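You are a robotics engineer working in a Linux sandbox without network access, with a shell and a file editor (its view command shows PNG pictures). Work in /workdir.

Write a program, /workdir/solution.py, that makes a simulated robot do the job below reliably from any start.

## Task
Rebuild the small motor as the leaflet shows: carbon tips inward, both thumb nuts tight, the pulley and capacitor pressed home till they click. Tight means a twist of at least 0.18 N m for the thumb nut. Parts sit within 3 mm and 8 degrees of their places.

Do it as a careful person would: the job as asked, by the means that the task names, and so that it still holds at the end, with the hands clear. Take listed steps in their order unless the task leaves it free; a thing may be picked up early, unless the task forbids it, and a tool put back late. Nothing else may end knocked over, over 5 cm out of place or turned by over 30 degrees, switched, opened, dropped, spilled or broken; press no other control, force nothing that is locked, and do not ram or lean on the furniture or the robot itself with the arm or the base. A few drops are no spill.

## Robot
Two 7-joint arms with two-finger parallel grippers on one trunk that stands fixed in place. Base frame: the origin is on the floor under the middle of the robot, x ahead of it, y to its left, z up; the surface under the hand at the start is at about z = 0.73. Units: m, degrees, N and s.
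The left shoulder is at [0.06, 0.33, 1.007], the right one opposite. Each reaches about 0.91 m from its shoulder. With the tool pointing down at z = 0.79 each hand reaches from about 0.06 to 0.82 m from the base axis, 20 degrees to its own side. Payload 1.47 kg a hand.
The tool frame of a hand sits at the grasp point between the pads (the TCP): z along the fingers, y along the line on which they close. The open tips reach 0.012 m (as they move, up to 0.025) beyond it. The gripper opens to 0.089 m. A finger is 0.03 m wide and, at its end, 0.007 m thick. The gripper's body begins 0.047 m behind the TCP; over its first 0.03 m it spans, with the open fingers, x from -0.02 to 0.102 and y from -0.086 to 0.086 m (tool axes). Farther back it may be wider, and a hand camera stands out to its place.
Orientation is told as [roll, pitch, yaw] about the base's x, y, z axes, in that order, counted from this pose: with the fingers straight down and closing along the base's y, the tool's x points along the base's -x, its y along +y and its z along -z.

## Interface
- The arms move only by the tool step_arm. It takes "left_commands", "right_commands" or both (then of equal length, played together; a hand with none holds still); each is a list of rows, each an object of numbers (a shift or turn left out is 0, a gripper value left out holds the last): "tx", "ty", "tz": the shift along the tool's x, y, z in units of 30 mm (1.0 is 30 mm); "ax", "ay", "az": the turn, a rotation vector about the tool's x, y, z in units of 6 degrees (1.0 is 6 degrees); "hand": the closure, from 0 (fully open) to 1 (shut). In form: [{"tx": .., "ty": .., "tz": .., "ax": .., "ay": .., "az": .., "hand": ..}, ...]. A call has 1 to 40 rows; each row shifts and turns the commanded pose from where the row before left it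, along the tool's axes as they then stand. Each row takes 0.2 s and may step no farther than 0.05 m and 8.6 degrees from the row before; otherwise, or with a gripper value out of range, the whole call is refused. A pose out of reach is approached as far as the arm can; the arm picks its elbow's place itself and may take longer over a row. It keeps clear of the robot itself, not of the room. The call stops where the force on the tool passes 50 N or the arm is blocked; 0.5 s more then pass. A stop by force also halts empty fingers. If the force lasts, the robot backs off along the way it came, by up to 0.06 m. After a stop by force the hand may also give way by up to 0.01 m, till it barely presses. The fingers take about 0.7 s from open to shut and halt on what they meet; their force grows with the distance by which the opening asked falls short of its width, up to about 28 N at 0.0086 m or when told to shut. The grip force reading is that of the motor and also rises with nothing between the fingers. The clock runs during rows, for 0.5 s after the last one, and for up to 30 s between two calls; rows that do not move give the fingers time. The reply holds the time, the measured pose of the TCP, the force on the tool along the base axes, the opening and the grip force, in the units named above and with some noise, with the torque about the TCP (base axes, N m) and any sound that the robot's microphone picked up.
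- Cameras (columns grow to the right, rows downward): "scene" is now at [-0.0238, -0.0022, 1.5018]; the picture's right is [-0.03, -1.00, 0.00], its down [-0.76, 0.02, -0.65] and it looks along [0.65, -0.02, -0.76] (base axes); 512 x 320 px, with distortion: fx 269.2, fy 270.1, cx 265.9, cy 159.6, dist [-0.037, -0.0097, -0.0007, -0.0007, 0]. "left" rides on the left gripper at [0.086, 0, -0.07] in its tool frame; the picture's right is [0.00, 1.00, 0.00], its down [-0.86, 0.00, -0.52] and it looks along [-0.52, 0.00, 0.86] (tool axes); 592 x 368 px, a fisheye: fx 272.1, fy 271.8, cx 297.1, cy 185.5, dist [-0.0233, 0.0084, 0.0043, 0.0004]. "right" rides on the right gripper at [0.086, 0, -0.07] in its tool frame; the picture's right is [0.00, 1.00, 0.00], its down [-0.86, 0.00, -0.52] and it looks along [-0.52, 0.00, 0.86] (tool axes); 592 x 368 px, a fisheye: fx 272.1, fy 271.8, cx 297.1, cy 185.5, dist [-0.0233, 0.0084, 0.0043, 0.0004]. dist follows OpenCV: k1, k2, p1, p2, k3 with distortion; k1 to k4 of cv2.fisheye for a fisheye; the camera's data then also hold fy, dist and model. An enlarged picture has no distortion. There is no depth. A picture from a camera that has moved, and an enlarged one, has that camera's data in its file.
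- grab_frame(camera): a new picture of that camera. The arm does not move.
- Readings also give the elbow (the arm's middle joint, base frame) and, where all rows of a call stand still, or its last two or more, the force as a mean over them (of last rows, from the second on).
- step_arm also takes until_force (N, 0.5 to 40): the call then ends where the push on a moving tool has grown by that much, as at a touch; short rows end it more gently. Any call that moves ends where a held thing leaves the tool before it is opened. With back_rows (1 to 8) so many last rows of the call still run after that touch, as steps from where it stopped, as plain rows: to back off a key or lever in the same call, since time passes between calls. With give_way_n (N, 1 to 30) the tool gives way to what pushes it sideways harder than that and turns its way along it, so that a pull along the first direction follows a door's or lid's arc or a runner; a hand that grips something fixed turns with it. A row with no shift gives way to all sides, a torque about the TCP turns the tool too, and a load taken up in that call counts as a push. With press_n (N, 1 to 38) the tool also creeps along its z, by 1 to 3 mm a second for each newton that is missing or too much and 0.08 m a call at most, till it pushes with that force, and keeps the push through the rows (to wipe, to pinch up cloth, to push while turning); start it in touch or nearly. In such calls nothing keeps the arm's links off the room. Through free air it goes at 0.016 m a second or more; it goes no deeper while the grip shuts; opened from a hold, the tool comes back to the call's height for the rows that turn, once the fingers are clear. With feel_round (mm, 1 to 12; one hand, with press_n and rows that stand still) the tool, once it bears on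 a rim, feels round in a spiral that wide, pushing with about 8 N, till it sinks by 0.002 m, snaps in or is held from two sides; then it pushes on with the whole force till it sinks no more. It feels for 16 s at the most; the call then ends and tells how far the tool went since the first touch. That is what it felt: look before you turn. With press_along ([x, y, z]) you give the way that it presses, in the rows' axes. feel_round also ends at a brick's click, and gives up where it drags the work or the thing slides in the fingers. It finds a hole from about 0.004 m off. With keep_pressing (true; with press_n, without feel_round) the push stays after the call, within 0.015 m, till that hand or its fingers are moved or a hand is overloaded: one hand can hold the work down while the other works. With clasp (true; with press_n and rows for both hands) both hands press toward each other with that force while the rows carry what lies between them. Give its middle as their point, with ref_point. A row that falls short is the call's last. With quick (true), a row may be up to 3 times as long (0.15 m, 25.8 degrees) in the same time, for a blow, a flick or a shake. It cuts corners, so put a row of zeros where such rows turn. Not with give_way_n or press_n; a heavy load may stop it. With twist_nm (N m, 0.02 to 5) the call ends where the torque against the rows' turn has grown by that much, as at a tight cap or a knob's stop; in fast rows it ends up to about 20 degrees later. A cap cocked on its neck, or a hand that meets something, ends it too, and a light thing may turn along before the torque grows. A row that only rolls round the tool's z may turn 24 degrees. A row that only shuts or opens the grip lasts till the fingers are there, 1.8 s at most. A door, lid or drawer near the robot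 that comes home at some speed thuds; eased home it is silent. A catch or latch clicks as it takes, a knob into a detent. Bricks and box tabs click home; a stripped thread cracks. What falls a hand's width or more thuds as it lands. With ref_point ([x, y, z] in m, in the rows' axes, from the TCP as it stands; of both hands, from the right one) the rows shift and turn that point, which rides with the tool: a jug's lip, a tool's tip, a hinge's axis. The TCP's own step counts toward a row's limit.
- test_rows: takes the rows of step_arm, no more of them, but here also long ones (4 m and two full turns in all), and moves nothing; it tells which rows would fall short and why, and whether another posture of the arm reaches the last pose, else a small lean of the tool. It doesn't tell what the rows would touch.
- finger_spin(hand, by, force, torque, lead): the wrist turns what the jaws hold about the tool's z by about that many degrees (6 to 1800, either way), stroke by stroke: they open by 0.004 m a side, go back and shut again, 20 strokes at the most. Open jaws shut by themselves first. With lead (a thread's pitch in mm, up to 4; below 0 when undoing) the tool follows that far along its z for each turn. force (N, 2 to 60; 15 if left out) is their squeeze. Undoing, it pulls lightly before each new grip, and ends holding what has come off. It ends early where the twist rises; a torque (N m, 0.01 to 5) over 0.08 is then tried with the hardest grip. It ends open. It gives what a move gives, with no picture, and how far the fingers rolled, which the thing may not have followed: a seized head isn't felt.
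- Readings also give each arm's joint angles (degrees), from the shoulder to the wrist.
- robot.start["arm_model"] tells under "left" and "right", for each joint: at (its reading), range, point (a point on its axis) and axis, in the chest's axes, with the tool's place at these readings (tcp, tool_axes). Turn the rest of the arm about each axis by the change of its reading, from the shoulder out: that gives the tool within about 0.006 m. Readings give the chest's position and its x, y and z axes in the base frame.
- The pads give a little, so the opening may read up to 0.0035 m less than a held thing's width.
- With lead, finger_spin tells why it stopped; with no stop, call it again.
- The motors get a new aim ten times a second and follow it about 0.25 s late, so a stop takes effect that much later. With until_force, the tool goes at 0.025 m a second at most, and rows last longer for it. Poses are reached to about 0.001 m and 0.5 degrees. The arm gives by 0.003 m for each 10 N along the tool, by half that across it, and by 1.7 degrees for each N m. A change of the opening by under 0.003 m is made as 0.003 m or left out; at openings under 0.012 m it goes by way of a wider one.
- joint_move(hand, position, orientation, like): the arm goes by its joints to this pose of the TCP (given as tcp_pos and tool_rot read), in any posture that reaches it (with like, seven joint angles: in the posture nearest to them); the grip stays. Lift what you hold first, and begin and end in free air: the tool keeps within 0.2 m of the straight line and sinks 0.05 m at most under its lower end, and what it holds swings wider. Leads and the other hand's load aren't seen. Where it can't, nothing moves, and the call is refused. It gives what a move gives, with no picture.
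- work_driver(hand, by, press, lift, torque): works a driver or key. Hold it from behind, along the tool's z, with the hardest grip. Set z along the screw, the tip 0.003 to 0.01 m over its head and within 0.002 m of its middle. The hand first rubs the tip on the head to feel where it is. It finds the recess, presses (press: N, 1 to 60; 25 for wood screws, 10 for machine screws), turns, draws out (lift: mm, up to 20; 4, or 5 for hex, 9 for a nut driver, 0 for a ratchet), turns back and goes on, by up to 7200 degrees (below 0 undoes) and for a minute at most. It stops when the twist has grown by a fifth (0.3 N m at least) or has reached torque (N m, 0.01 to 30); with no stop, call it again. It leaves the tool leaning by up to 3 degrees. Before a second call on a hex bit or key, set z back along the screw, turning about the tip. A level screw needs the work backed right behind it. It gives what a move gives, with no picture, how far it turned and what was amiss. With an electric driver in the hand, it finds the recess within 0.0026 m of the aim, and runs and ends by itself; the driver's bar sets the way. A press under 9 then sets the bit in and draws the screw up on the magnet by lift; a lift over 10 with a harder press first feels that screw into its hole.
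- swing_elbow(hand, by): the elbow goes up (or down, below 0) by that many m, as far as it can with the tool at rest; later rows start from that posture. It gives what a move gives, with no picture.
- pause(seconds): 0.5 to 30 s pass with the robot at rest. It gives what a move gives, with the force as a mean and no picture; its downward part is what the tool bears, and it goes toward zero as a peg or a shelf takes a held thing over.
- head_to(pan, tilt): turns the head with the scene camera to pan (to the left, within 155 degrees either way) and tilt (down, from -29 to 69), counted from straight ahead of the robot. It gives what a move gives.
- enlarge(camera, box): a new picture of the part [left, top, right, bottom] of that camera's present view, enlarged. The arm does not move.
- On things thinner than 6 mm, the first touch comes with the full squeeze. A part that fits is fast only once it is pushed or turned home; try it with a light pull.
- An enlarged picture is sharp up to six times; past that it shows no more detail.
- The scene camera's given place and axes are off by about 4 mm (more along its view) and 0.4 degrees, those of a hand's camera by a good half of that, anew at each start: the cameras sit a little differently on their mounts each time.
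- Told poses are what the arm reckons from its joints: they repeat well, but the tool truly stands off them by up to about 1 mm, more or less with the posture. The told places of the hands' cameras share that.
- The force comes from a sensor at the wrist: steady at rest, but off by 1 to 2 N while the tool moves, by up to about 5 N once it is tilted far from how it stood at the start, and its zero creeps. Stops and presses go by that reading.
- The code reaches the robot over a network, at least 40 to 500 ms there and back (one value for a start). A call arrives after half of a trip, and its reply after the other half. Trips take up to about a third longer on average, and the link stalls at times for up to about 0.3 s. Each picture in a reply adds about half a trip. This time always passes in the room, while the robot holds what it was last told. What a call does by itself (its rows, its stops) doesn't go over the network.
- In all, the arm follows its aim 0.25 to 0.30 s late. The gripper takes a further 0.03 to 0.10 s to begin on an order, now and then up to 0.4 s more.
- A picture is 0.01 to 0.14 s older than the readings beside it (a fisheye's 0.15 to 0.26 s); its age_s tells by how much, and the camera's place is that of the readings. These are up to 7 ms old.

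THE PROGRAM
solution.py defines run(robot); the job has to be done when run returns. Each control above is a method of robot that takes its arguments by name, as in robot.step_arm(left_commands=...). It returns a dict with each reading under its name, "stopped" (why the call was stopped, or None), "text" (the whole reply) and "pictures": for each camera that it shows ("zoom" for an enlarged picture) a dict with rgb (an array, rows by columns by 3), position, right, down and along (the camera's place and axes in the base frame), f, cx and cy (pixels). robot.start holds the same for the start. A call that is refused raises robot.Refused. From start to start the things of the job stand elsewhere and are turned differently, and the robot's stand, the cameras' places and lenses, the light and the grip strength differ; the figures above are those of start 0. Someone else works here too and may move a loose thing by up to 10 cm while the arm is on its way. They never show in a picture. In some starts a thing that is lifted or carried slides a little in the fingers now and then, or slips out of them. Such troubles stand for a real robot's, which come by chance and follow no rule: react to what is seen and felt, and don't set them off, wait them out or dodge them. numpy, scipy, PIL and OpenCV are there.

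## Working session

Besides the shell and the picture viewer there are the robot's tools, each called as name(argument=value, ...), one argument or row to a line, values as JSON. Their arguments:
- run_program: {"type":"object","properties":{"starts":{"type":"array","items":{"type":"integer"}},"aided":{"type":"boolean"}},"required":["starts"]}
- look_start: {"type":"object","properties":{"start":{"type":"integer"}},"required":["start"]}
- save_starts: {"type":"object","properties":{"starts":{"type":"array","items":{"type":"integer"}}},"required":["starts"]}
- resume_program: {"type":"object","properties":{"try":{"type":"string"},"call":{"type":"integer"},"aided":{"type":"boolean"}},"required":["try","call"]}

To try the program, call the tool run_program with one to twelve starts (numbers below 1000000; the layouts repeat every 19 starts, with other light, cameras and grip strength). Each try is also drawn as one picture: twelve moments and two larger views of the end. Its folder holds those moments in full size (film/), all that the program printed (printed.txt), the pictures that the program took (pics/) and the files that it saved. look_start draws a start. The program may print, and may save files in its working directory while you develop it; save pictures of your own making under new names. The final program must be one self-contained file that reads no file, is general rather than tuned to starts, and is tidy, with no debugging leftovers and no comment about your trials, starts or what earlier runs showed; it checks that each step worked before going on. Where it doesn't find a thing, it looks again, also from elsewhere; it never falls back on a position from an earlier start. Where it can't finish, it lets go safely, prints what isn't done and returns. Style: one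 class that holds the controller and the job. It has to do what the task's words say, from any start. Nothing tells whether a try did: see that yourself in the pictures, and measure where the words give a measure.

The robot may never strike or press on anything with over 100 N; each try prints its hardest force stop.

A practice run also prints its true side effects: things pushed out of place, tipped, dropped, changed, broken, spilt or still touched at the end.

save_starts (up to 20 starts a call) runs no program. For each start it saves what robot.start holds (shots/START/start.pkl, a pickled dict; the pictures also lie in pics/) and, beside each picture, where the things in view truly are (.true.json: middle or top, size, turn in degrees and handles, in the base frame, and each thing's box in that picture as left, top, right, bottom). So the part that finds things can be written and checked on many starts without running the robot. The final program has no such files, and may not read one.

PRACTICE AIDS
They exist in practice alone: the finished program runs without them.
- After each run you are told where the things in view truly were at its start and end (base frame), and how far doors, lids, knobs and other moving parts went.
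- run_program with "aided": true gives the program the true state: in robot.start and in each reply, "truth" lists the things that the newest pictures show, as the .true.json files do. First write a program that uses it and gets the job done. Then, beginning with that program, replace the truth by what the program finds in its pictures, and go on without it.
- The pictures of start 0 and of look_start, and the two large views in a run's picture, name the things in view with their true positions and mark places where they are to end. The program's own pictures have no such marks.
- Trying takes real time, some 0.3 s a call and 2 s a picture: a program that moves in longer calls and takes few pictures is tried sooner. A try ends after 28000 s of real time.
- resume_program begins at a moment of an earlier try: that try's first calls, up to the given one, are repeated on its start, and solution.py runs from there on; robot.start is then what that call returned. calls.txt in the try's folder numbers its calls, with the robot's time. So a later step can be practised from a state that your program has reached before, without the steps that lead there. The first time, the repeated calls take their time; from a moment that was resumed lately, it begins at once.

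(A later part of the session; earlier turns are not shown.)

```bash
cd /workdir && sed -n 400,770p dev/g_job.py
```

```text
    def register(self, arm):
        """Measure the base, and with it the motor; gives the view."""
        base, load = self.base, [arm.load] if arm.load else []
        points = np.vstack([carry(item.T, thinned(item.shape.skin, 80)) for item in (base, *self.built)])
        view = self.look(arm, points)
        starts = [shifted(base.T, by) for by in (0 * X, 2 * X, -2 * X, 2 * Y, -2 * Y)]
        fit = self.fit_base(starts, self.seeing(view, base, *load))
        if fit.support < 0.35:
            view = self.look(arm, points + 110 * unit((points - middle_of(base)) * (1, 1, 0)))
            view.blockers = view.fingers
            rotations = [turn(Z, yaw) @ base.T[:3, :3] for yaw in range(-45, 46, 3)]
            fit = max(fit, self.fit_base(match_templates(base.shape, view, middle_of(base), TABLE + 1.5, 110, rotations), view),
                      key=lambda fit: fit.support)
        if fit.support < 0.3:
            raise RuntimeError("the base is not where it was")
        base.T = fit.T
        for item in self.built:
            item.T = base.T @ item.local
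        return view

    def fit_base(self, starts, view):
        """The first good fit of the base from these starts, or else the best."""
        fits = []
        for T in starts:
            level = pose(T[:3, 3], aligning(T[:3, 2], Z) @ T[:3, :3])
            fits.append(sharp_fit(self.base.shape, T, view, belief((2, 2, 0.7), 0.15, 1), level, (3.0, 2.0, 1.2, 0.7, 0.5)))
            if fits[-1].support > 0.7:
                break
        return max(fits, key=lambda fit: fit.support, default=SimpleNamespace(support=0.0))

    def seated(self, arm, part):
        """Whether the part shows at its place, from where the hand is or else on the slant."""
        for slanting in (False, True):
            if slanting:
                self.travel(arm, self.slanting_viewpoint(arm, part, arm.tool))
            view = self.register(arm)
            part.T = self.base.T @ part.local
            if sits_at(part.shape, part.T, self.seeing(view, part)):
                return True
        return False

    # ------------------------------------------------------------ planning

    def rate(self, part, T, holds, slacks=(4.5, 2.5, 10), drop=0.0, rise=40.0, misses=()):
        shoulders = {name: arm.shoulder for name, arm in self.arms.items()}
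        return rate_grasps(part.kind, T, holds, self.things(part), shoulders, slacks, drop, rise, misses)

    def motor_top(self):
        return max(carry(item.T, item.shape.skin)[:, 2].max() for item in (self.base, *self.built))

    def rate_place(self, part, place, holds):
        target = self.base.T @ place.local
        leaves = self.rate(part, target, holds, (2.2,), place.drop, self.motor_top() + 12 - target[2, 3])
        for leave in leaves:
            leave.final = True
            if place.fastening == "thread" and not spins_true(leave.hold):
                leave.cost = np.inf
        return leaves

    def free_spots(self, part):
        """Bare, flat places in front of the base and to each side of it, where the part can be set down."""
        ground = height_map(self.things(part), self.base.T[:2, 3], 750, TABLE, (0,), 5.0)
        heights = ground.layers[0].reshape(ground.size, -1)
        points = np.dstack([ground.origin + ground.cell * (np.moveaxis(np.indices(heights.shape), 0, -1) + 0.5), heights])
        inland = np.zeros(heights.shape, np.uint8)
        cv2.fillConvexPoly(inland, np.int32((self.table[:, ::-1] - ground.origin[::-1]) / ground.cell), 1)
        flat = cv2.morphologyEx(heights, cv2.MORPH_GRADIENT, np.ones((3, 3))) < 1
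        room = ground.cell * ndimage.distance_transform_edt(flat & (inland > 0) & (heights < self.level_at(points) + 1))
        merits = [np.minimum(room, 100) - 0.15 * norm(points - carry(self.base.T, seed)) for seed in ((0, -120, 0), (-300, 0, 0), (300, 0, 0))]
        best = {np.unravel_index(merit.argmax(), merit.shape) for merit in merits}
        return [points[index] for index in best if room[index] > min(part.shape.radius + 5, room.max() - 1)]

    def stops(self, part, holds, drop=0.0):
        """The leavings for each way in which the part can rest on each free spot; those that may topple or roll off cost more."""
        found, shape = [], part.shape
        for spot, R in itertools.product(self.free_spots(part), attitudes(shape, 45)):
            T = pose(spot - R @ shape.middle, R)
            T = shifted(T, (spot[2] - foot(shape, T)) * Z)
            rolls = part.kind not in PERIODS and abs(R[2, 2]) < 0.5
            risk = 8 * (carry(T, shape.middle)[2] > spot[2] + 45) + 3 * rolls * abs(R[1, 2]) * (within(self.table, spot) < 130)
            found.append(self.rate(part, T, holds, (4.5,), drop))
            for leave in found[-1]:
                leave.cost += risk
        return found

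    def plan(self, part, place, near=None):
        """The cost, taking and leaving that best bring the part on towards its place; near is the taking planned before."""
        holds = grasps(part.kind)
        takes, leaves = self.rate(part, part.T, holds, misses=self.misses), self.rate_place(part, place, holds)
        if near is None:
            cost, take, leave = best_pair(takes, leaves)
            return (cost, take, leave) if cost < np.inf else (20.0, self.plain_take(part), None)
        for take in takes:
            take.cost += 1.5 * (take.hand != near.hand or norm(difference(take.tool, near.tool)[3:]) > 0.15)
        best = best_pair(takes, leaves)
        if best[0] > REGRASP + 4:
            part.detours = part.detours or detours(self.stops(part, holds), leaves)
            best = min(best, best_pair(takes, part.detours), key=lambda pair: pair[0])
        if best[0] == np.inf:
            raise RuntimeError(f"no way shows to take the {part.kind}")
        return best

    def plain_take(self, part):
        """The nearer hand, straight above the part."""
        arm = self.nearer_arm(middle_of(part))
        return SimpleNamespace(hand=arm.name, tool=tool_at(arm.shoulder, middle_of(part), -Z, 0))

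    def present_hold(self, arm):
        return SimpleNamespace(**{**vars(arm.load.hold), "T": inverse(arm.load.grip)})

    # ------------------------------------------------------------ handling

    def holds(self, arm):
        """Whether the fingers are still kept apart by their load."""
        return arm.width > arm.opening + 3

    def hover(self, part, place):
        """Measure the part from two sides, ending above it; gives the taking and the leaving."""
        _, take, _ = self.plan(part, place)
        self.inspect(self.arms[take.hand], part, take.tool)
        _, take, _ = self.plan(part, place, take)
        for _ in range(4):
            arm = self.arms[take.hand]
            arm.opening = take.opening
            top = carry(part.T, part.shape.skin)[:, 2].max()
            self.travel(arm, shifted(take.tool, max(35, top + 35 - take.tool[2, 3]) * Z))
            view = self.seeing(self.close_up(arm, part, 12), part)
            fit = follow_up(part.shape, part.T, view, 12)
            if fit.score < 0.7:
                break
            self.note(part, fit, view)
            _, take, leave = self.plan(part, place, take)
            if take.hand == arm.name and norm(difference(take.tool, arm.aim)[3:]) < 0.15:
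                return take, leave
        self.misses.append(take.tool)
        raise RuntimeError(f"the {part.kind} does not lie as it did")

    def pick(self, part, take, leave):
        """Come down round the part and close the fingers on it."""
        arm = self.arms[take.hand]
        arm.opening = take.opening
        self.misses.append(take.tool)
        self.settle_at(arm, shifted(take.tool, (arm.aim[2, 3] - take.tool[2, 3]) * Z), 1.0)
        near = shifted(take.tool, 3 * Z)
        if self.drive(arm, between(arm.aim, near, 5) + between(near, take.tool, 1.5), until_force=6)["stopped"]:
            if arm.tool[2, 3] > take.tool[2, 3] + 2.5:
                raise RuntimeError(f"the fingers met something on their way to the {part.kind}")
            self.glide(arm, shifted(arm.tool, Z))
        self.grip(arm, take.hold.width - 10)
        if not -4 < arm.width - take.hold.width < 2:
            self.grip(arm, take.opening)
            raise RuntimeError(f"the fingers did not close on the {part.kind}")
        planned, up = inverse(take.tool) @ part.T, unit(arm.tool[2, :3] * (1, 0, 1))
        leave.part, part.hold = leave.tool @ planned, take.hold
        part.grip = part.taken = shifted(planned, (inverse(arm.tool) @ take.tool)[:3, 3] * (1, 0, 1))
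        part.pinch = pose(carry(inverse(take.hold.T), take.hold.pivot), np.c_[np.cross(Y, up), Y, up])
        self.misses.pop()
        self.loose = [other for other in self.loose if other is not part]
        arm.load = part

    def release(self, arm, opening):
        """Open the fingers, and draw the hand straight up."""
        self.grip(arm, opening)
        arm.load = None
        self.glide(arm, within_reach(arm.shoulder, self.raised(arm, arm.aim[None])[0]), 25, still=2)

    def set_down(self, arm, leave):
        """Lay the held part on a free spot, by feel."""
        part, near = arm.load, shifted(leave.tool, (leave.lift + 7) * Z)
        self.travel(arm, shifted(near, 30 * Z), still=1)
        self.drive(arm, between(arm.aim, near, 4) + between(near, shifted(near, -9 * Z), 1.2), until_force=4)
        part.T, held = arm.tool @ part.grip, self.holds(arm)
        part.T = shifted(part.T, -self.headroom(part.shape, part.T) * Z)
        self.release(arm, leave.opening)
        if not held:
            raise RuntimeError(f"the {part.kind} has slipped out of the fingers")
        self.loose.append(part)

    def lower(self, arm, seat, place, end, free):
        """Lower the held part by feel towards end mm above its seat, easing it where it binds; gives how far above it stays."""
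        for _ in range(4):
            heights = [arm.aim[2, 3] - seat[2, 3]]
            while len(heights) == 1 or heights[-1] > end:
                slow = any(-4 < heights[-1] - gate < 8 for gate in (*place.gates, end))
                heights.append(max(heights[-1] - (1.5 if slow else 5), end))
            stopped = self.drive(arm, [shifted(seat, height * self.base.T[:3, 2]) for height in heights[1:]], until_force=6)["stopped"]
            short = arm.tool[2, 3] - seat[2, 3]
            if not stopped or not max(place.entered, end + 1.5) < short < place.gates[0] - 7:
                break
            seat = shifted(seat, (arm.tool[:3, 3] - seat[:3, 3] + np.clip(0.15 * (arm.force - free), -0.8, 0.8)) * (1, 1, 0))
        return short

    def come_over(self, arm, leave, place):
        """Bring the held part over the motor, measure both, and plan anew if it has slid in the fingers; gives the leaving."""
        part = arm.load
        for _ in range(2):
            local = inverse(self.base.T) @ leave.part
            above = shifted(leave.tool, (self.motor_top() + 10 - foot(part.shape, leave.part)) * Z)
            self.travel(arm, shifted(above, -unit(above[:3, 0] * (1, 1, 0)) * 25))
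            self.register(arm)
            self.sight(arm)
            slid = difference(leave.tool @ part.grip @ pose(part.shape.middle), leave.part @ pose(part.shape.middle))
            if norm(slid[:3]) < 3 and norm(slid[3:]) < 0.1:
                part.local = local
                return leave
            leaves = self.rate_place(part, place, [self.present_hold(arm)])
            leave = next(leave for leave in leaves if leave.hand == arm.name)
            if leave.cost == np.inf:
                break
        raise RuntimeError(f"the {part.kind} has slid too far in the fingers")

    def insert(self, arm, leave, place):
        """Lower the held part onto its seat; where it balks, measure it again and try a little to one side."""
        part = arm.load
        for attempt, (ahead, aside) in enumerate(PROBES):
            if attempt:
                self.sight(arm)
            seat = self.base.T @ part.local @ inverse(part.grip)
            across = unit(seat[:3, 1] * (1, 1, 0))
            seat = shifted(seat, ahead * np.cross(across, Z) + aside * across)
            if not attempt:
                self.glide(arm, shifted(seat, (arm.aim[2, 3] - seat[2, 3]) * Z))
            self.settle_at(arm, shifted(seat, (place.gates[0] + 6) * self.base.T[:3, 2]))
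            self.clicked, free = False, arm.force
            short = self.lower(arm, seat, place, leave.lift if leave.lift > 0.5 else -2, free)
            entered = short < max(place.entered, leave.lift + 1.3, 4.5 * (attempt == len(PROBES) - 1))
            if not self.holds(arm):
                raise RuntimeError(f"the {part.kind} has slipped out of the fingers")
            if entered and (place.fastening != "click" or self.press_home(arm, free)):
                return
            self.glide(arm, shifted(arm.aim, (seat[2, 3] + place.gates[0] + 6 - arm.aim[2, 3]) * Z), 5, still=1)
        raise RuntimeError(f"the {part.kind} does not go home")

    def press_home(self, arm, free):
        """Press the held part down; whether it has clicked, or else withstands a light pull."""
        for force in (30, 38):
            if not self.clicked:
                self.drive(arm, [arm.aim] * 10, press_n=force, press_along=(-arm.aim[2, :3]).tolist())
                arm.aim = arm.tool
        for _ in range(9):
            if self.clicked or arm.force[2] < free[2] - 6:
                return True
            self.glide(arm, shifted(arm.aim, 2 * Z))
        return False

    def screw_down(self, arm, place):
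        """Spin the nut down its stud till it is tight; whether it has made all its turns on the way."""
        over_stud = lambda tips: pose(carry(self.base.T, (*place.local[:2, 3], tips + fingertip(arm.load.hold.width))),
                                      aligning(arm.tool[:3, 2], -self.base.T[:3, 2]) @ arm.tool[:3, :3])
        rolled, stalls = 0, 0
        for call in range(8):
            astray = difference(arm.tool, over_stud(126))
            if call or norm(astray[:2]) > 1.5 or norm(astray[3:]) > 0.04:
                self.grip(arm, 34)
                self.settle_at(arm, over_stud(126 if call else 129), 0.6)
            reply = self.call("finger_spin", hand=arm.name, by=1800, force=15, torque=0.3, lead=1.0)
            arm.aim, arm.opening = arm.tool, 34
            rolled += abs(reply.get("fingers rolled", 0))
            stalls = stalls + 1 if "twist" in (reply["stopped"] or "") else 0
            if stalls > 1 or (stalls and rolled > 1900):
                return rolled > 1900
        raise RuntimeError("the nut does not come tight")

    def enter(self, part, local):
        part.local, part.T, part.score = local, self.base.T @ local, 1.0
        self.built.append(part)
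        self.setbacks, self.misses = 0, []

    def put(self, arm, leave, place):
        """Set the held part in its place, fasten it if it is of that kind, and make sure that it sits."""
        part = arm.load
        leave = self.come_over(arm, leave, place)
        self.insert(arm, leave, place)
        fast = self.screw_down(arm, place) if place.fastening == "thread" else place.fastening and self.clicked
        self.release(arm, max(leave.opening, arm.opening))
        if not (fast or self.seated(arm, part)):
            raise RuntimeError(f"the {part.kind} does not sit in its place")
        self.enter(part, part.local)

    # ------------------------------------------------------------ the whole job

    def prepare(self):
        for arm in self.arms.values():
            self.park(arm)
        self.find_fixtures()
        for arm in self.arms.values():
            self.calibrate_hand(arm)
        views = self.survey()
        self.calibrate_head(views)
        self.find_parts(views, set(KINDS), self.level_at)
        self.prepared = True

    def fit(self, place):
        """Do one step of the leaflet, setting the part down on the way where it has to be held otherwise."""
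        parts = [part for part in self.loose if part.kind == place.kind and part.score > 0.68 - 0.1 * self.setbacks]
        if not parts:
            raise RuntimeError(f"no {place.kind} is to be seen")
        part = min(parts, key=lambda part: self.plan(part, place)[0] - 3 * part.score - 50 * self.on_motor(part))
        for _ in range(4):
            take, leave = self.hover(part, place)
            self.pick(part, take, leave)
            if leave.final:
                return self.put(self.arms[take.hand], leave, place)
            self.set_down(self.arms[take.hand], leave)
        raise RuntimeError(f"the {part.kind} can't be brought into a hold that suits its place")

    def on_motor(self, part):
        return bool((np.abs(carry(inverse(self.base.T), middle_of(part))[:2]) < (75, 60)).all())

    def free_hands(self):
        """Set down whatever a hand still holds."""
        for arm in self.arms.values():
            arm.aim = arm.tool
            if arm.load and self.holds(arm):
                stops = self.stops(arm.load, [self.present_hold(arm), arm.load.hold], drop=10)
                leave = min((leave for leave in itertools.chain(*stops) if leave.hand == arm.name), key=lambda leave: leave.cost)
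                if leave.cost == np.inf:
                    raise RuntimeError(f"there is no room to set the {arm.load.kind} down")
                self.set_down(arm, leave)
            arm.load = None

    def recover(self):
        """After a setback: free the hands, and find all the remaining parts anew."""
        place = LEAFLET[len(self.built)]
        self.free_hands()
        views, self.loose = self.survey(), []
        self.find_parts(views, set(KINDS[len(self.built):]), self.level_at)
        if self.lacking(place.kind):
            self.search_motor(place)
            self.search_table(place.kind)

    def withdraw(self):
        """Let go of any load on firm ground, and take both hands clear of the work."""
        with contextlib.suppress(*SETBACKS):
            self.free_hands()
        for arm in self.arms.values():
            with contextlib.suppress(*SETBACKS):
                if arm.load:
                    self.drive(arm, between(arm.aim, shifted(arm.aim, (TABLE - arm.aim[2, 3]) * Z), 4), until_force=5)
                    self.release(arm, arm.load.hold.width + 8)
                if not arm.parked:
                    self.park(arm)

    def run(self):
        trouble = None
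        while len(self.built) < len(LEAFLET) and self.setbacks <= MOST_SETBACKS:
            try:
                if not self.prepared:
                    self.prepare()
                elif trouble:
                    self.recover()
                else:
                    self.fit(LEAFLET[len(self.built)])
                trouble = None
            except SETBACKS as setback:
                trouble = setback
                self.setbacks += 1
        self.withdraw()
        if len(self.built) < len(LEAFLET):
            print(f"Not done, because {trouble}. Still to fit: {', '.join(KINDS[len(self.built):])}.")


def run(robot):
    MotorBuilder(robot).run()
```

```bash
cd /workdir && cat dev/e_find.py
```

```text
# ---------------------------------------------------------------- finding things

def paint_map(view, paint):
    """For each pixel, how surely it shows this paint and not the table or a board."""
    if paint not in view.cache:
        if "tones" not in view.cache:
            view.cache["tones"] = (tones(blurred(view, 0.7)) - view.tint).astype(np.float32)
        likeness = {name: np.exp(-0.5 * np.sum(((view.cache["tones"] - COLOURS[name][0]) / COLOURS[name][1]) ** 2, -1))
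                    for name in {paint, "green", "wood"}}
        view.cache[paint] = (likeness[paint] / (sum(likeness.values()) + 0.1)).astype(np.float32)
    return view.cache[paint]


def edge_field(view, sigma):
    """The direction of the edges near each pixel, as a vector at twice their angle."""
    image = blurred(view, 0.7)
    gx, gy = (cv2.Sobel(image, cv2.CV_32F, *order) / 8 / (norm(image)[..., None] + 60) for order in ((1, 0), (0, 1)))
    field = np.dstack([np.sum(gx * gx - gy * gy, 2), np.sum(2 * gx * gy, 2), np.sum(gx * gx + gy * gy, 2)])
    field = cv2.GaussianBlur(field / np.sqrt(field[..., 2:] + 1e-5), (0, 0), sigma)
    return field[..., :2] / (field[..., 2:] + 0.015)


def thinned(values, most):
    return values[np.linspace(0, len(values) - 1, most).astype(int)] if len(values) > most else values


def seen_spots(shape, T, view):
    """Pixels and paints of the shape's surface as the view should show it, each paint weighed by its area."""
    eye = carry(inverse(T), view.T[:3, 3])
    facing = np.sum(unit(eye - shape.spots) * shape.spot_normals, 1)
    chosen = thinned(np.flatnonzero(facing > 0.2), 120)
    chosen = chosen[~hidden(shape.spots[chosen], eye, shape.planes)]
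    world = carry(T, shape.spots[chosen])
    pixels, paints = project(view, world)[0], shape.paints[chosen]
    shown = in_frame(view, pixels, 0) & ~hidden(world, view.T[:3, 3], view.blockers)
    weights = facing[chosen][shown] / np.sqrt(np.bincount(paints[shown], facing[chosen][shown])[paints[shown]])
    return pixels[shown], paints[shown], weights / max(weights.sum(), 1e-6)


def colour_match(shape, T, view):
    pixels, paints, weights = seen_spots(shape, T, view)
    columns, rows = np.round(pixels).astype(int).T
    return float(sum(paint_map(view, PAINTS[k])[rows, columns] @ (weights * (paints == k)) for k in set(paints)))


def spill(shape, T, view):
    """How much the shape's telling paint goes on beyond its outline, as it wouldn't round the real thing."""
    pixels, depth = project(view, carry(T, thinned(shape.skin, 300)))
    mask = np.zeros(view.rgb.shape[:2], np.uint8)
    cv2.fillConvexPoly(mask, cv2.convexHull(np.round(pixels).astype(np.int32)), 1)
    away = cv2.distanceTransform(1 - mask, cv2.DIST_L2, 3) * depth.mean() / view.f
    ring = np.argwhere((away > 2) & (away < 5))
    if not len(ring):
        return 0.0
    ring = thinned(ring, 150)
    shown = ~hidden(view.T[:3, 3] + ray(view, ring[:, ::-1]) * (depth.max() + 60), view.T[:3, 3], view.blockers)
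    return float(np.mean(paint_map(view, shape.mark)[tuple(ring.T)] * shown))


def attitudes(shape, step=7.5):
    """The rotations in which the shape may rest on a level top."""
    return [turn(Z, yaw) @ R for R, period in shape.rests for yaw in np.arange(0, max(period, 1), step)]


def foot(shape, T):
    """The height of the shape's lowest point."""
    return carry(T, shape.skin)[:, 2].min()


def tipped(R, yaws=(-12, 0, 12)):
    """R and the rotations near it in which a part leans on an edge, a peg or another part."""
    return [R] + [turn(turn(Z, way) @ X, tilt) @ turn(Z, yaw) @ R for tilt in (13, 28) for way in range(0, 360, 45) for yaw in yaws]


def grain_for(shape):
    return float(max(np.clip(shape.radius / 22, 0.7, 1.8), shape.radius / 45))


def match_templates(shape, view, point, level, spread, rotations, keep=3):
    """The poses within spread of the point, resting at this level, whose outlines and colours suit the view best."""
    grain = grain_for(shape)
    crop = cropped(view, point, 1.25 * shape.radius + spread + 4, grain)
    size, reach = len(crop.rgb), int(spread / grain)
    field = edge_field(crop, 1.1).reshape(-1, 2)
    field = field[:, 0] + 1j * field[:, 1]
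    steps = np.array(list(itertools.product(range(-reach, reach + 1), repeat=2)))
    steps = steps[norm(steps) <= reach + 0.5]
    index = lambda pixels: np.clip(np.round(pixels).astype(int) @ (1, size) + (steps @ (1, size))[:, None], 0, size * size - 1)
    middle, found = np.full(2, (size - 1) / 2), []
    for R in rotations:
        height = level - np.min((shape.skin - shape.middle) @ R[2])
        T = pose(on_level(crop, middle, height) - R @ shape.middle, R)
        points, tangents, shown = seen_edges(shape, T, crop, 260)
        if shown.sum() < 10:
            continue
        world = carry(T, points[shown])
        normals = image_normals(crop, world, tangents[shown] @ R.T)[0] @ (1, 1j)
        scores = (field[index(project(crop, world)[0])] @ np.conj(normals ** 2).astype(np.complex64)).real / (len(world) + 8)
        pixels, paints, weights = seen_spots(shape, T, crop)
        for k in set(paints):
            scores += 0.6 * paint_map(crop, PAINTS[k]).ravel()[index(pixels[paints == k])] @ weights[paints == k]
        best = scores.argmax()
        found.append((scores[best], pose(on_level(crop, middle + steps[best], height) - R @ shape.middle, R)))
    chosen = []
    for _, T in sorted(found, key=lambda entry: -entry[0]):
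        if len(chosen) < keep and all(norm(difference(T, other)[3:]) > 0.3 for other in chosen):
            chosen.append(T)
    return chosen


def blobs(shape, view, level):
    """Where the shape's telling paint stands out in the view: points at this level, the strongest first."""
    scale = view.f / norm(on_level(view, view.centre, level) - view.T[:3, 3])
    paint = paint_map(view, shape.mark)
    sigma = max(1.0, 0.4 * min(shape.radius, 35) * scale)
    gathered = cv2.GaussianBlur(paint, (0, 0), sigma) - cv2.GaussianBlur(paint, (0, 0), 2.5 * sigma)
    rows, columns = np.nonzero((gathered == ndimage.maximum_filter(gathered, int(3 * sigma) | 1)) & (gathered > 0.08))
    return on_level(view, np.c_[columns, rows][np.argsort(-gathered[rows, columns])], level)


def judge(shape, T, view):
    """How well the view bears out this pose: about 1 for a clear match, under 0.7 for none."""
    crop = cropped(view, carry(T, shape.middle), 1.25 * shape.radius + 6, 0.7 * grain_for(shape))
    points, tangents, shown = seen_edges(shape, T, crop)
    world = carry(T, points[shown])
    inside = in_frame(view, project(view, world)[0])
    if inside.sum() < 10:
        return 0.0
    normals = image_normals(crop, world, tangents[shown] @ T[:3, :3].T)[0] @ (1, 1j)
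    field = sample(edge_field(crop, 0.9), project(crop, world)[0][:, None])[:, 0] @ (1, 1j)
    edges = np.sum((field * np.conj(normals ** 2)).real * inside) / (len(world) + 8)
    return float(edges + 0.6 * colour_match(shape, T, crop) - (0.6 * spill(shape, T, crop) if shape.mark else 0))


def settle(shape, T, view, prior):
    """A matched template drawn onto the picture's edges, and its score."""
    grain = grain_for(shape)
    crop = cropped(view, carry(T, shape.middle), 1.25 * shape.radius + 10, 0.5 * grain)
    T = fit_pose(shape, T, [crop], (2.5 * grain, 1.5 * grain, grain), prior).T
    return judge(shape, T, view), T


def table_outline(view, level):
    """The corners of the table top, which shows as the largest field of green and wood."""
    mask = (paint_map(view, "green") + paint_map(view, "wood") > 0.6).astype(np.uint8)
    _, labels, stats, _ = cv2.connectedComponentsWithStats(cv2.morphologyEx(mask, cv2.MORPH_OPEN, np.ones((3, 3))))
    green = np.bincount(labels.ravel(), (paint_map(view, "green") > 0.6).ravel())
    pixels = np.argwhere(np.isin(labels, 1 + np.flatnonzero(green[1:] > 0.1 * green[1:].max())))[:, ::-1]
    return cv2.boxPoints(cv2.minAreaRect(on_level(view, pixels, level)[:, :2].astype(np.float32)))


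def find_fixtures(view, level):
    """The poses of the two boards, the base between them and the leaflet behind it; None where one doesn't show."""
    mask = cv2.morphologyEx((paint_map(view, "wood") > 0.5).astype(np.uint8), cv2.MORPH_OPEN, np.ones((5, 5)))
    _, _, stats, middles = cv2.connectedComponentsWithStats(mask)
    table = table_outline(view, level)
    middles = [p for p in on_level(view, middles[1 + np.argsort(-stats[1:, 4])], level) if within(table, p) > 60][:2]
    if len(middles) < 2:
        return None
    left, right = sorted(middles, key=lambda p: -p[1])
    facing = [turn(Z, yaw) for yaw in np.arange(-135, -44, 3)]
    searches = {"left board": (left, 60, facing), "right board": (right, 60, facing),
                "base": ((left + right) / 2 + 40 * Z, 130, [turn(Z, yaw) for yaw in range(0, 360, 6)]),
                "leaflet": ((left + right) / 2 + (320, 0, 130), 260, [R @ turn(Z, 90) @ turn(X, 90) for R in facing])}
    found = {}
    for name, (point, spread, rotations) in searches.items():
        starts = match_templates(SHAPES[name], view, point, level, spread, rotations, 2)
        found[name] = max((settle(SHAPES[name], T, view, belief((15, 15, 0.5), 0.1, 5)) for T in starts), key=lambda entry: entry[0])
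    return found


def within(polygon, point):
    """How far inside the polygon the point lies, seen from above."""
    return cv2.pointPolygonTest(np.asarray(polygon, np.float32), (float(point[0]), float(point[1])), True)


def find_kind(shape, view, level_at, allowed):
    """Scores and poses of all that could be this part; level_at gives the height of the ground, allowed sifts places."""
    found, tried = [], []
    lift = min(shape.middle[2], 60 if shape.radius > 60 else 35)
    for seed in blobs(shape, view, level_at(on_level(view, view.centre, TABLE)) + lift):
        if len(tried) >= 14 or not allowed(seed) or any(norm(seed - other) < 0.5 * shape.radius for other in tried):
            continue
        tried.append(seed)
        for T in match_templates(shape, view, seed, level_at(seed), 0.6 * shape.radius + 3, attitudes(shape), 2):
            score, T = settle(shape, T, view, belief((8, 8, 1), 6, 8))
            if allowed(carry(T, shape.middle)):
                found.append((score, T))
    return found


def same_place(shape, T, other_shape, other_T, eye):
    """Whether two finds are two readings of one thing: they lie in one another, or in one line of sight."""
    middle, other = carry(T, shape.middle), carry(other_T, other_shape.middle)
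    if norm(middle - other) > shape.radius + other_shape.radius + 10:
        return False
    inside = depth_in(planes_at(other_T, other_shape.planes), carry(T, thinned(shape.skin, 100))).max(1) > -0.5
    aside = norm(np.cross(unit(middle - eye), other - middle))
    return inside.mean() > 0.35 or aside < 0.55 * min(shape.radius, other_shape.radius)


def sharp_fit(shape, T, view, prior, anchor=None, reaches=(2.0, 1.2, 0.7, 0.45)):
    """A pose fitted to a close view, with a score that counts colours and edges alike."""
    middle = carry(T, shape.middle)
    crop = cropped(view, middle, 1.25 * shape.radius + 8, max(shape.radius / 170, project(view, middle)[1] / view.f))
    fit = fit_pose(shape, T, [crop], reaches, prior, anchor)
    fit.score = 0.6 * judge(shape, fit.T, view) + 0.6 * fit.support
    return fit


def explained(shape, T, view):
    """The length (mm) of the picture's edges that the shape accounts for in this pose."""
    grain = 0.35 * grain_for(shape)
    crop = cropped(view, carry(T, shape.middle), 1.25 * shape.radius + 4, grain)
    ridges = cv2.Canny(np.uint8(110 * np.log1p(np.clip(blurred(crop, 1.0), 0, 255) / 30)), 14, 28, L2gradient=True)
    points, tangents, shown = seen_edges(shape, T, crop)
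    ends = project(crop, carry(T, points[shown, None] + tangents[shown, None] * [[-1.2], [1.2]]))[0]
    mask = cv2.polylines(np.zeros_like(ridges), np.round(ends).astype(np.int32), False, 1, 3)
    return grain * np.count_nonzero(ridges * mask)


def best_reading(shape, fits, view):
    """Of several fits to one thing, that which suits the view and leaves the least of it unexplained."""
    lengths = np.array([explained(shape, fit.T, view) for fit in fits])
    return fits[np.argmax([fit.score for fit in fits] + 0.8 * lengths / max(lengths.max(), 1))]


def locate(shape, view, point, level, spread):
    """The best fit of the shape within spread of the point in a close view; or None."""
    starts = match_templates(shape, view, point, level, spread, attitudes(shape), 4)
    for T in list(starts):
        turned = any(period for R, period in shape.rests if angle_between(R[2], T[2, :3]) < 45)
        starts += match_templates(shape, view, carry(T, shape.middle), level, 5, tipped(T[:3, :3], (-12, 0, 12) if turned else (0,)), 2)
    settled = sorted((settle(shape, T, view, belief(6, 12)) for T in starts), key=lambda entry: -entry[0])
    fits = [sharp_fit(shape, T, view, belief(6, 12)) for _, T in settled[:4]]
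    if not fits:
        return None
    T = best_reading(shape, fits, view).T
    fits.append(sharp_fit(shape, levelled(shape, T, np.inf), view, belief(6, 3)))
    for axis in (X, Y, Z):
        other_end = match_templates(shape, view, carry(T, shape.middle), foot(shape, T), 7, [T[:3, :3] @ turn(axis, 180)], 1)
        fits += [sharp_fit(shape, start, view, belief(6, 12)) for start in other_end]
    return best_reading(shape, fits, view)


def sight_spread(view, point, across, along):
    """The covariance of a point seen from the view; across is in mm, along a share of the distance."""
    sight = (point - view.T[:3, 3]) * along
    return np.outer(sight, sight) + across ** 2 * np.eye(3)


def trusted(shape, fit, view, along):
    """The information of a fit about the shape's middle, less what small errors of the shape and the camera spoil."""
    lever = np.eye(6)
    lever[:3, 3:] = np.cross(np.eye(3), fit.T[:3, :3] @ shape.middle).T
    spread = lever @ np.linalg.inv(fit.information) @ lever.T + np.diag([0, 0, 0, 1, 1, 1]) * (0.2 / shape.radius) ** 2
    spread[:3, :3] += sight_spread(view, carry(fit.T, shape.middle), 0.1, along)
    return np.linalg.inv(spread)


def follow_up(shape, T, view, spread):
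    """The best fit of the shape in a close view, given its pose to within spread and a few degrees; or None."""
    starts = match_templates(shape, view, carry(T, shape.middle), foot(shape, T), spread, [T[:3, :3]], 1)
    fits = [sharp_fit(shape, start, view, belief(6, 2.5), reaches=(2.5, 2.0, 1.2, 0.7, 0.45)) for start in (*starts, T)]
    return max(fits, key=lambda fit: fit.score)


def fit_held(shape, T, view, pinch):
    """The best fit of a part that may have swung or slid between the pads; pinch is their frame, with y across them."""
    swung = lambda angle: pinch @ pose(R=turn(Y, angle)) @ inverse(pinch) @ T
    refine = lambda start: sharp_fit(shape, start, view, belief_about(pinch, start, (3, 1, 3), (1.5, 5, 1.5)), reaches=(2.5, 2, 1.2, 0.7, 0.45))
    merit = lambda fit: fit.score + fit.support
    best = max((refine(swung(angle)) for angle in (0, -4, 4)), key=merit)
    if best.support < 0.7:
        rotations = [swung(angle)[:3, :3] for angle in range(-36, 37, 4)]
        starts = match_templates(shape, view, carry(T, shape.middle), foot(shape, T), 0.3 * shape.radius + 6, rotations)
        best = max([best] + [refine(start) for start in starts], key=merit)
    return best


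def sits_at(shape, T, view):
    """Whether the view shows the part seated at T, and not above it, askew or not at all."""
    rises = (0, 3, 6)
    fits = [sharp_fit(shape, shifted(T, rise * Z), view, belief((0.4, 0.4, 2.5), 2.5)) for rise in rises]
    fit = max(fits, key=lambda fit: fit.score - 0.025 * abs(fit.T[2, 3] - T[2, 3]))
    return fit.score > 0.72 and fit.T[2, 3] - T[2, 3] < 2.8 and angle_between(fit.T[:3, 2], T[:3, 2]) < 5


def levelled(shape, T, most=1.2):
    """T set exactly as the shape rests on a level top, if that moves its rim by so many mm at most."""
    ups = [R[2] for R, _ in shape.rests] + [Z, -Z]
    if any(period == ROUND for _, period in shape.rests):
        ups.append(unit(T[2, :3] * (1, 1, 0) + 1e-9))
    up = min(ups, key=lambda way: angle_between(way, T[2, :3]))
    if np.radians(angle_between(up, T[2, :3])) * shape.radius > most:
        return T
    middle = carry(T, shape.middle)
    return pose(middle, aligning(T[:3, :3] @ up, Z)) @ pose(-middle) @ T
```

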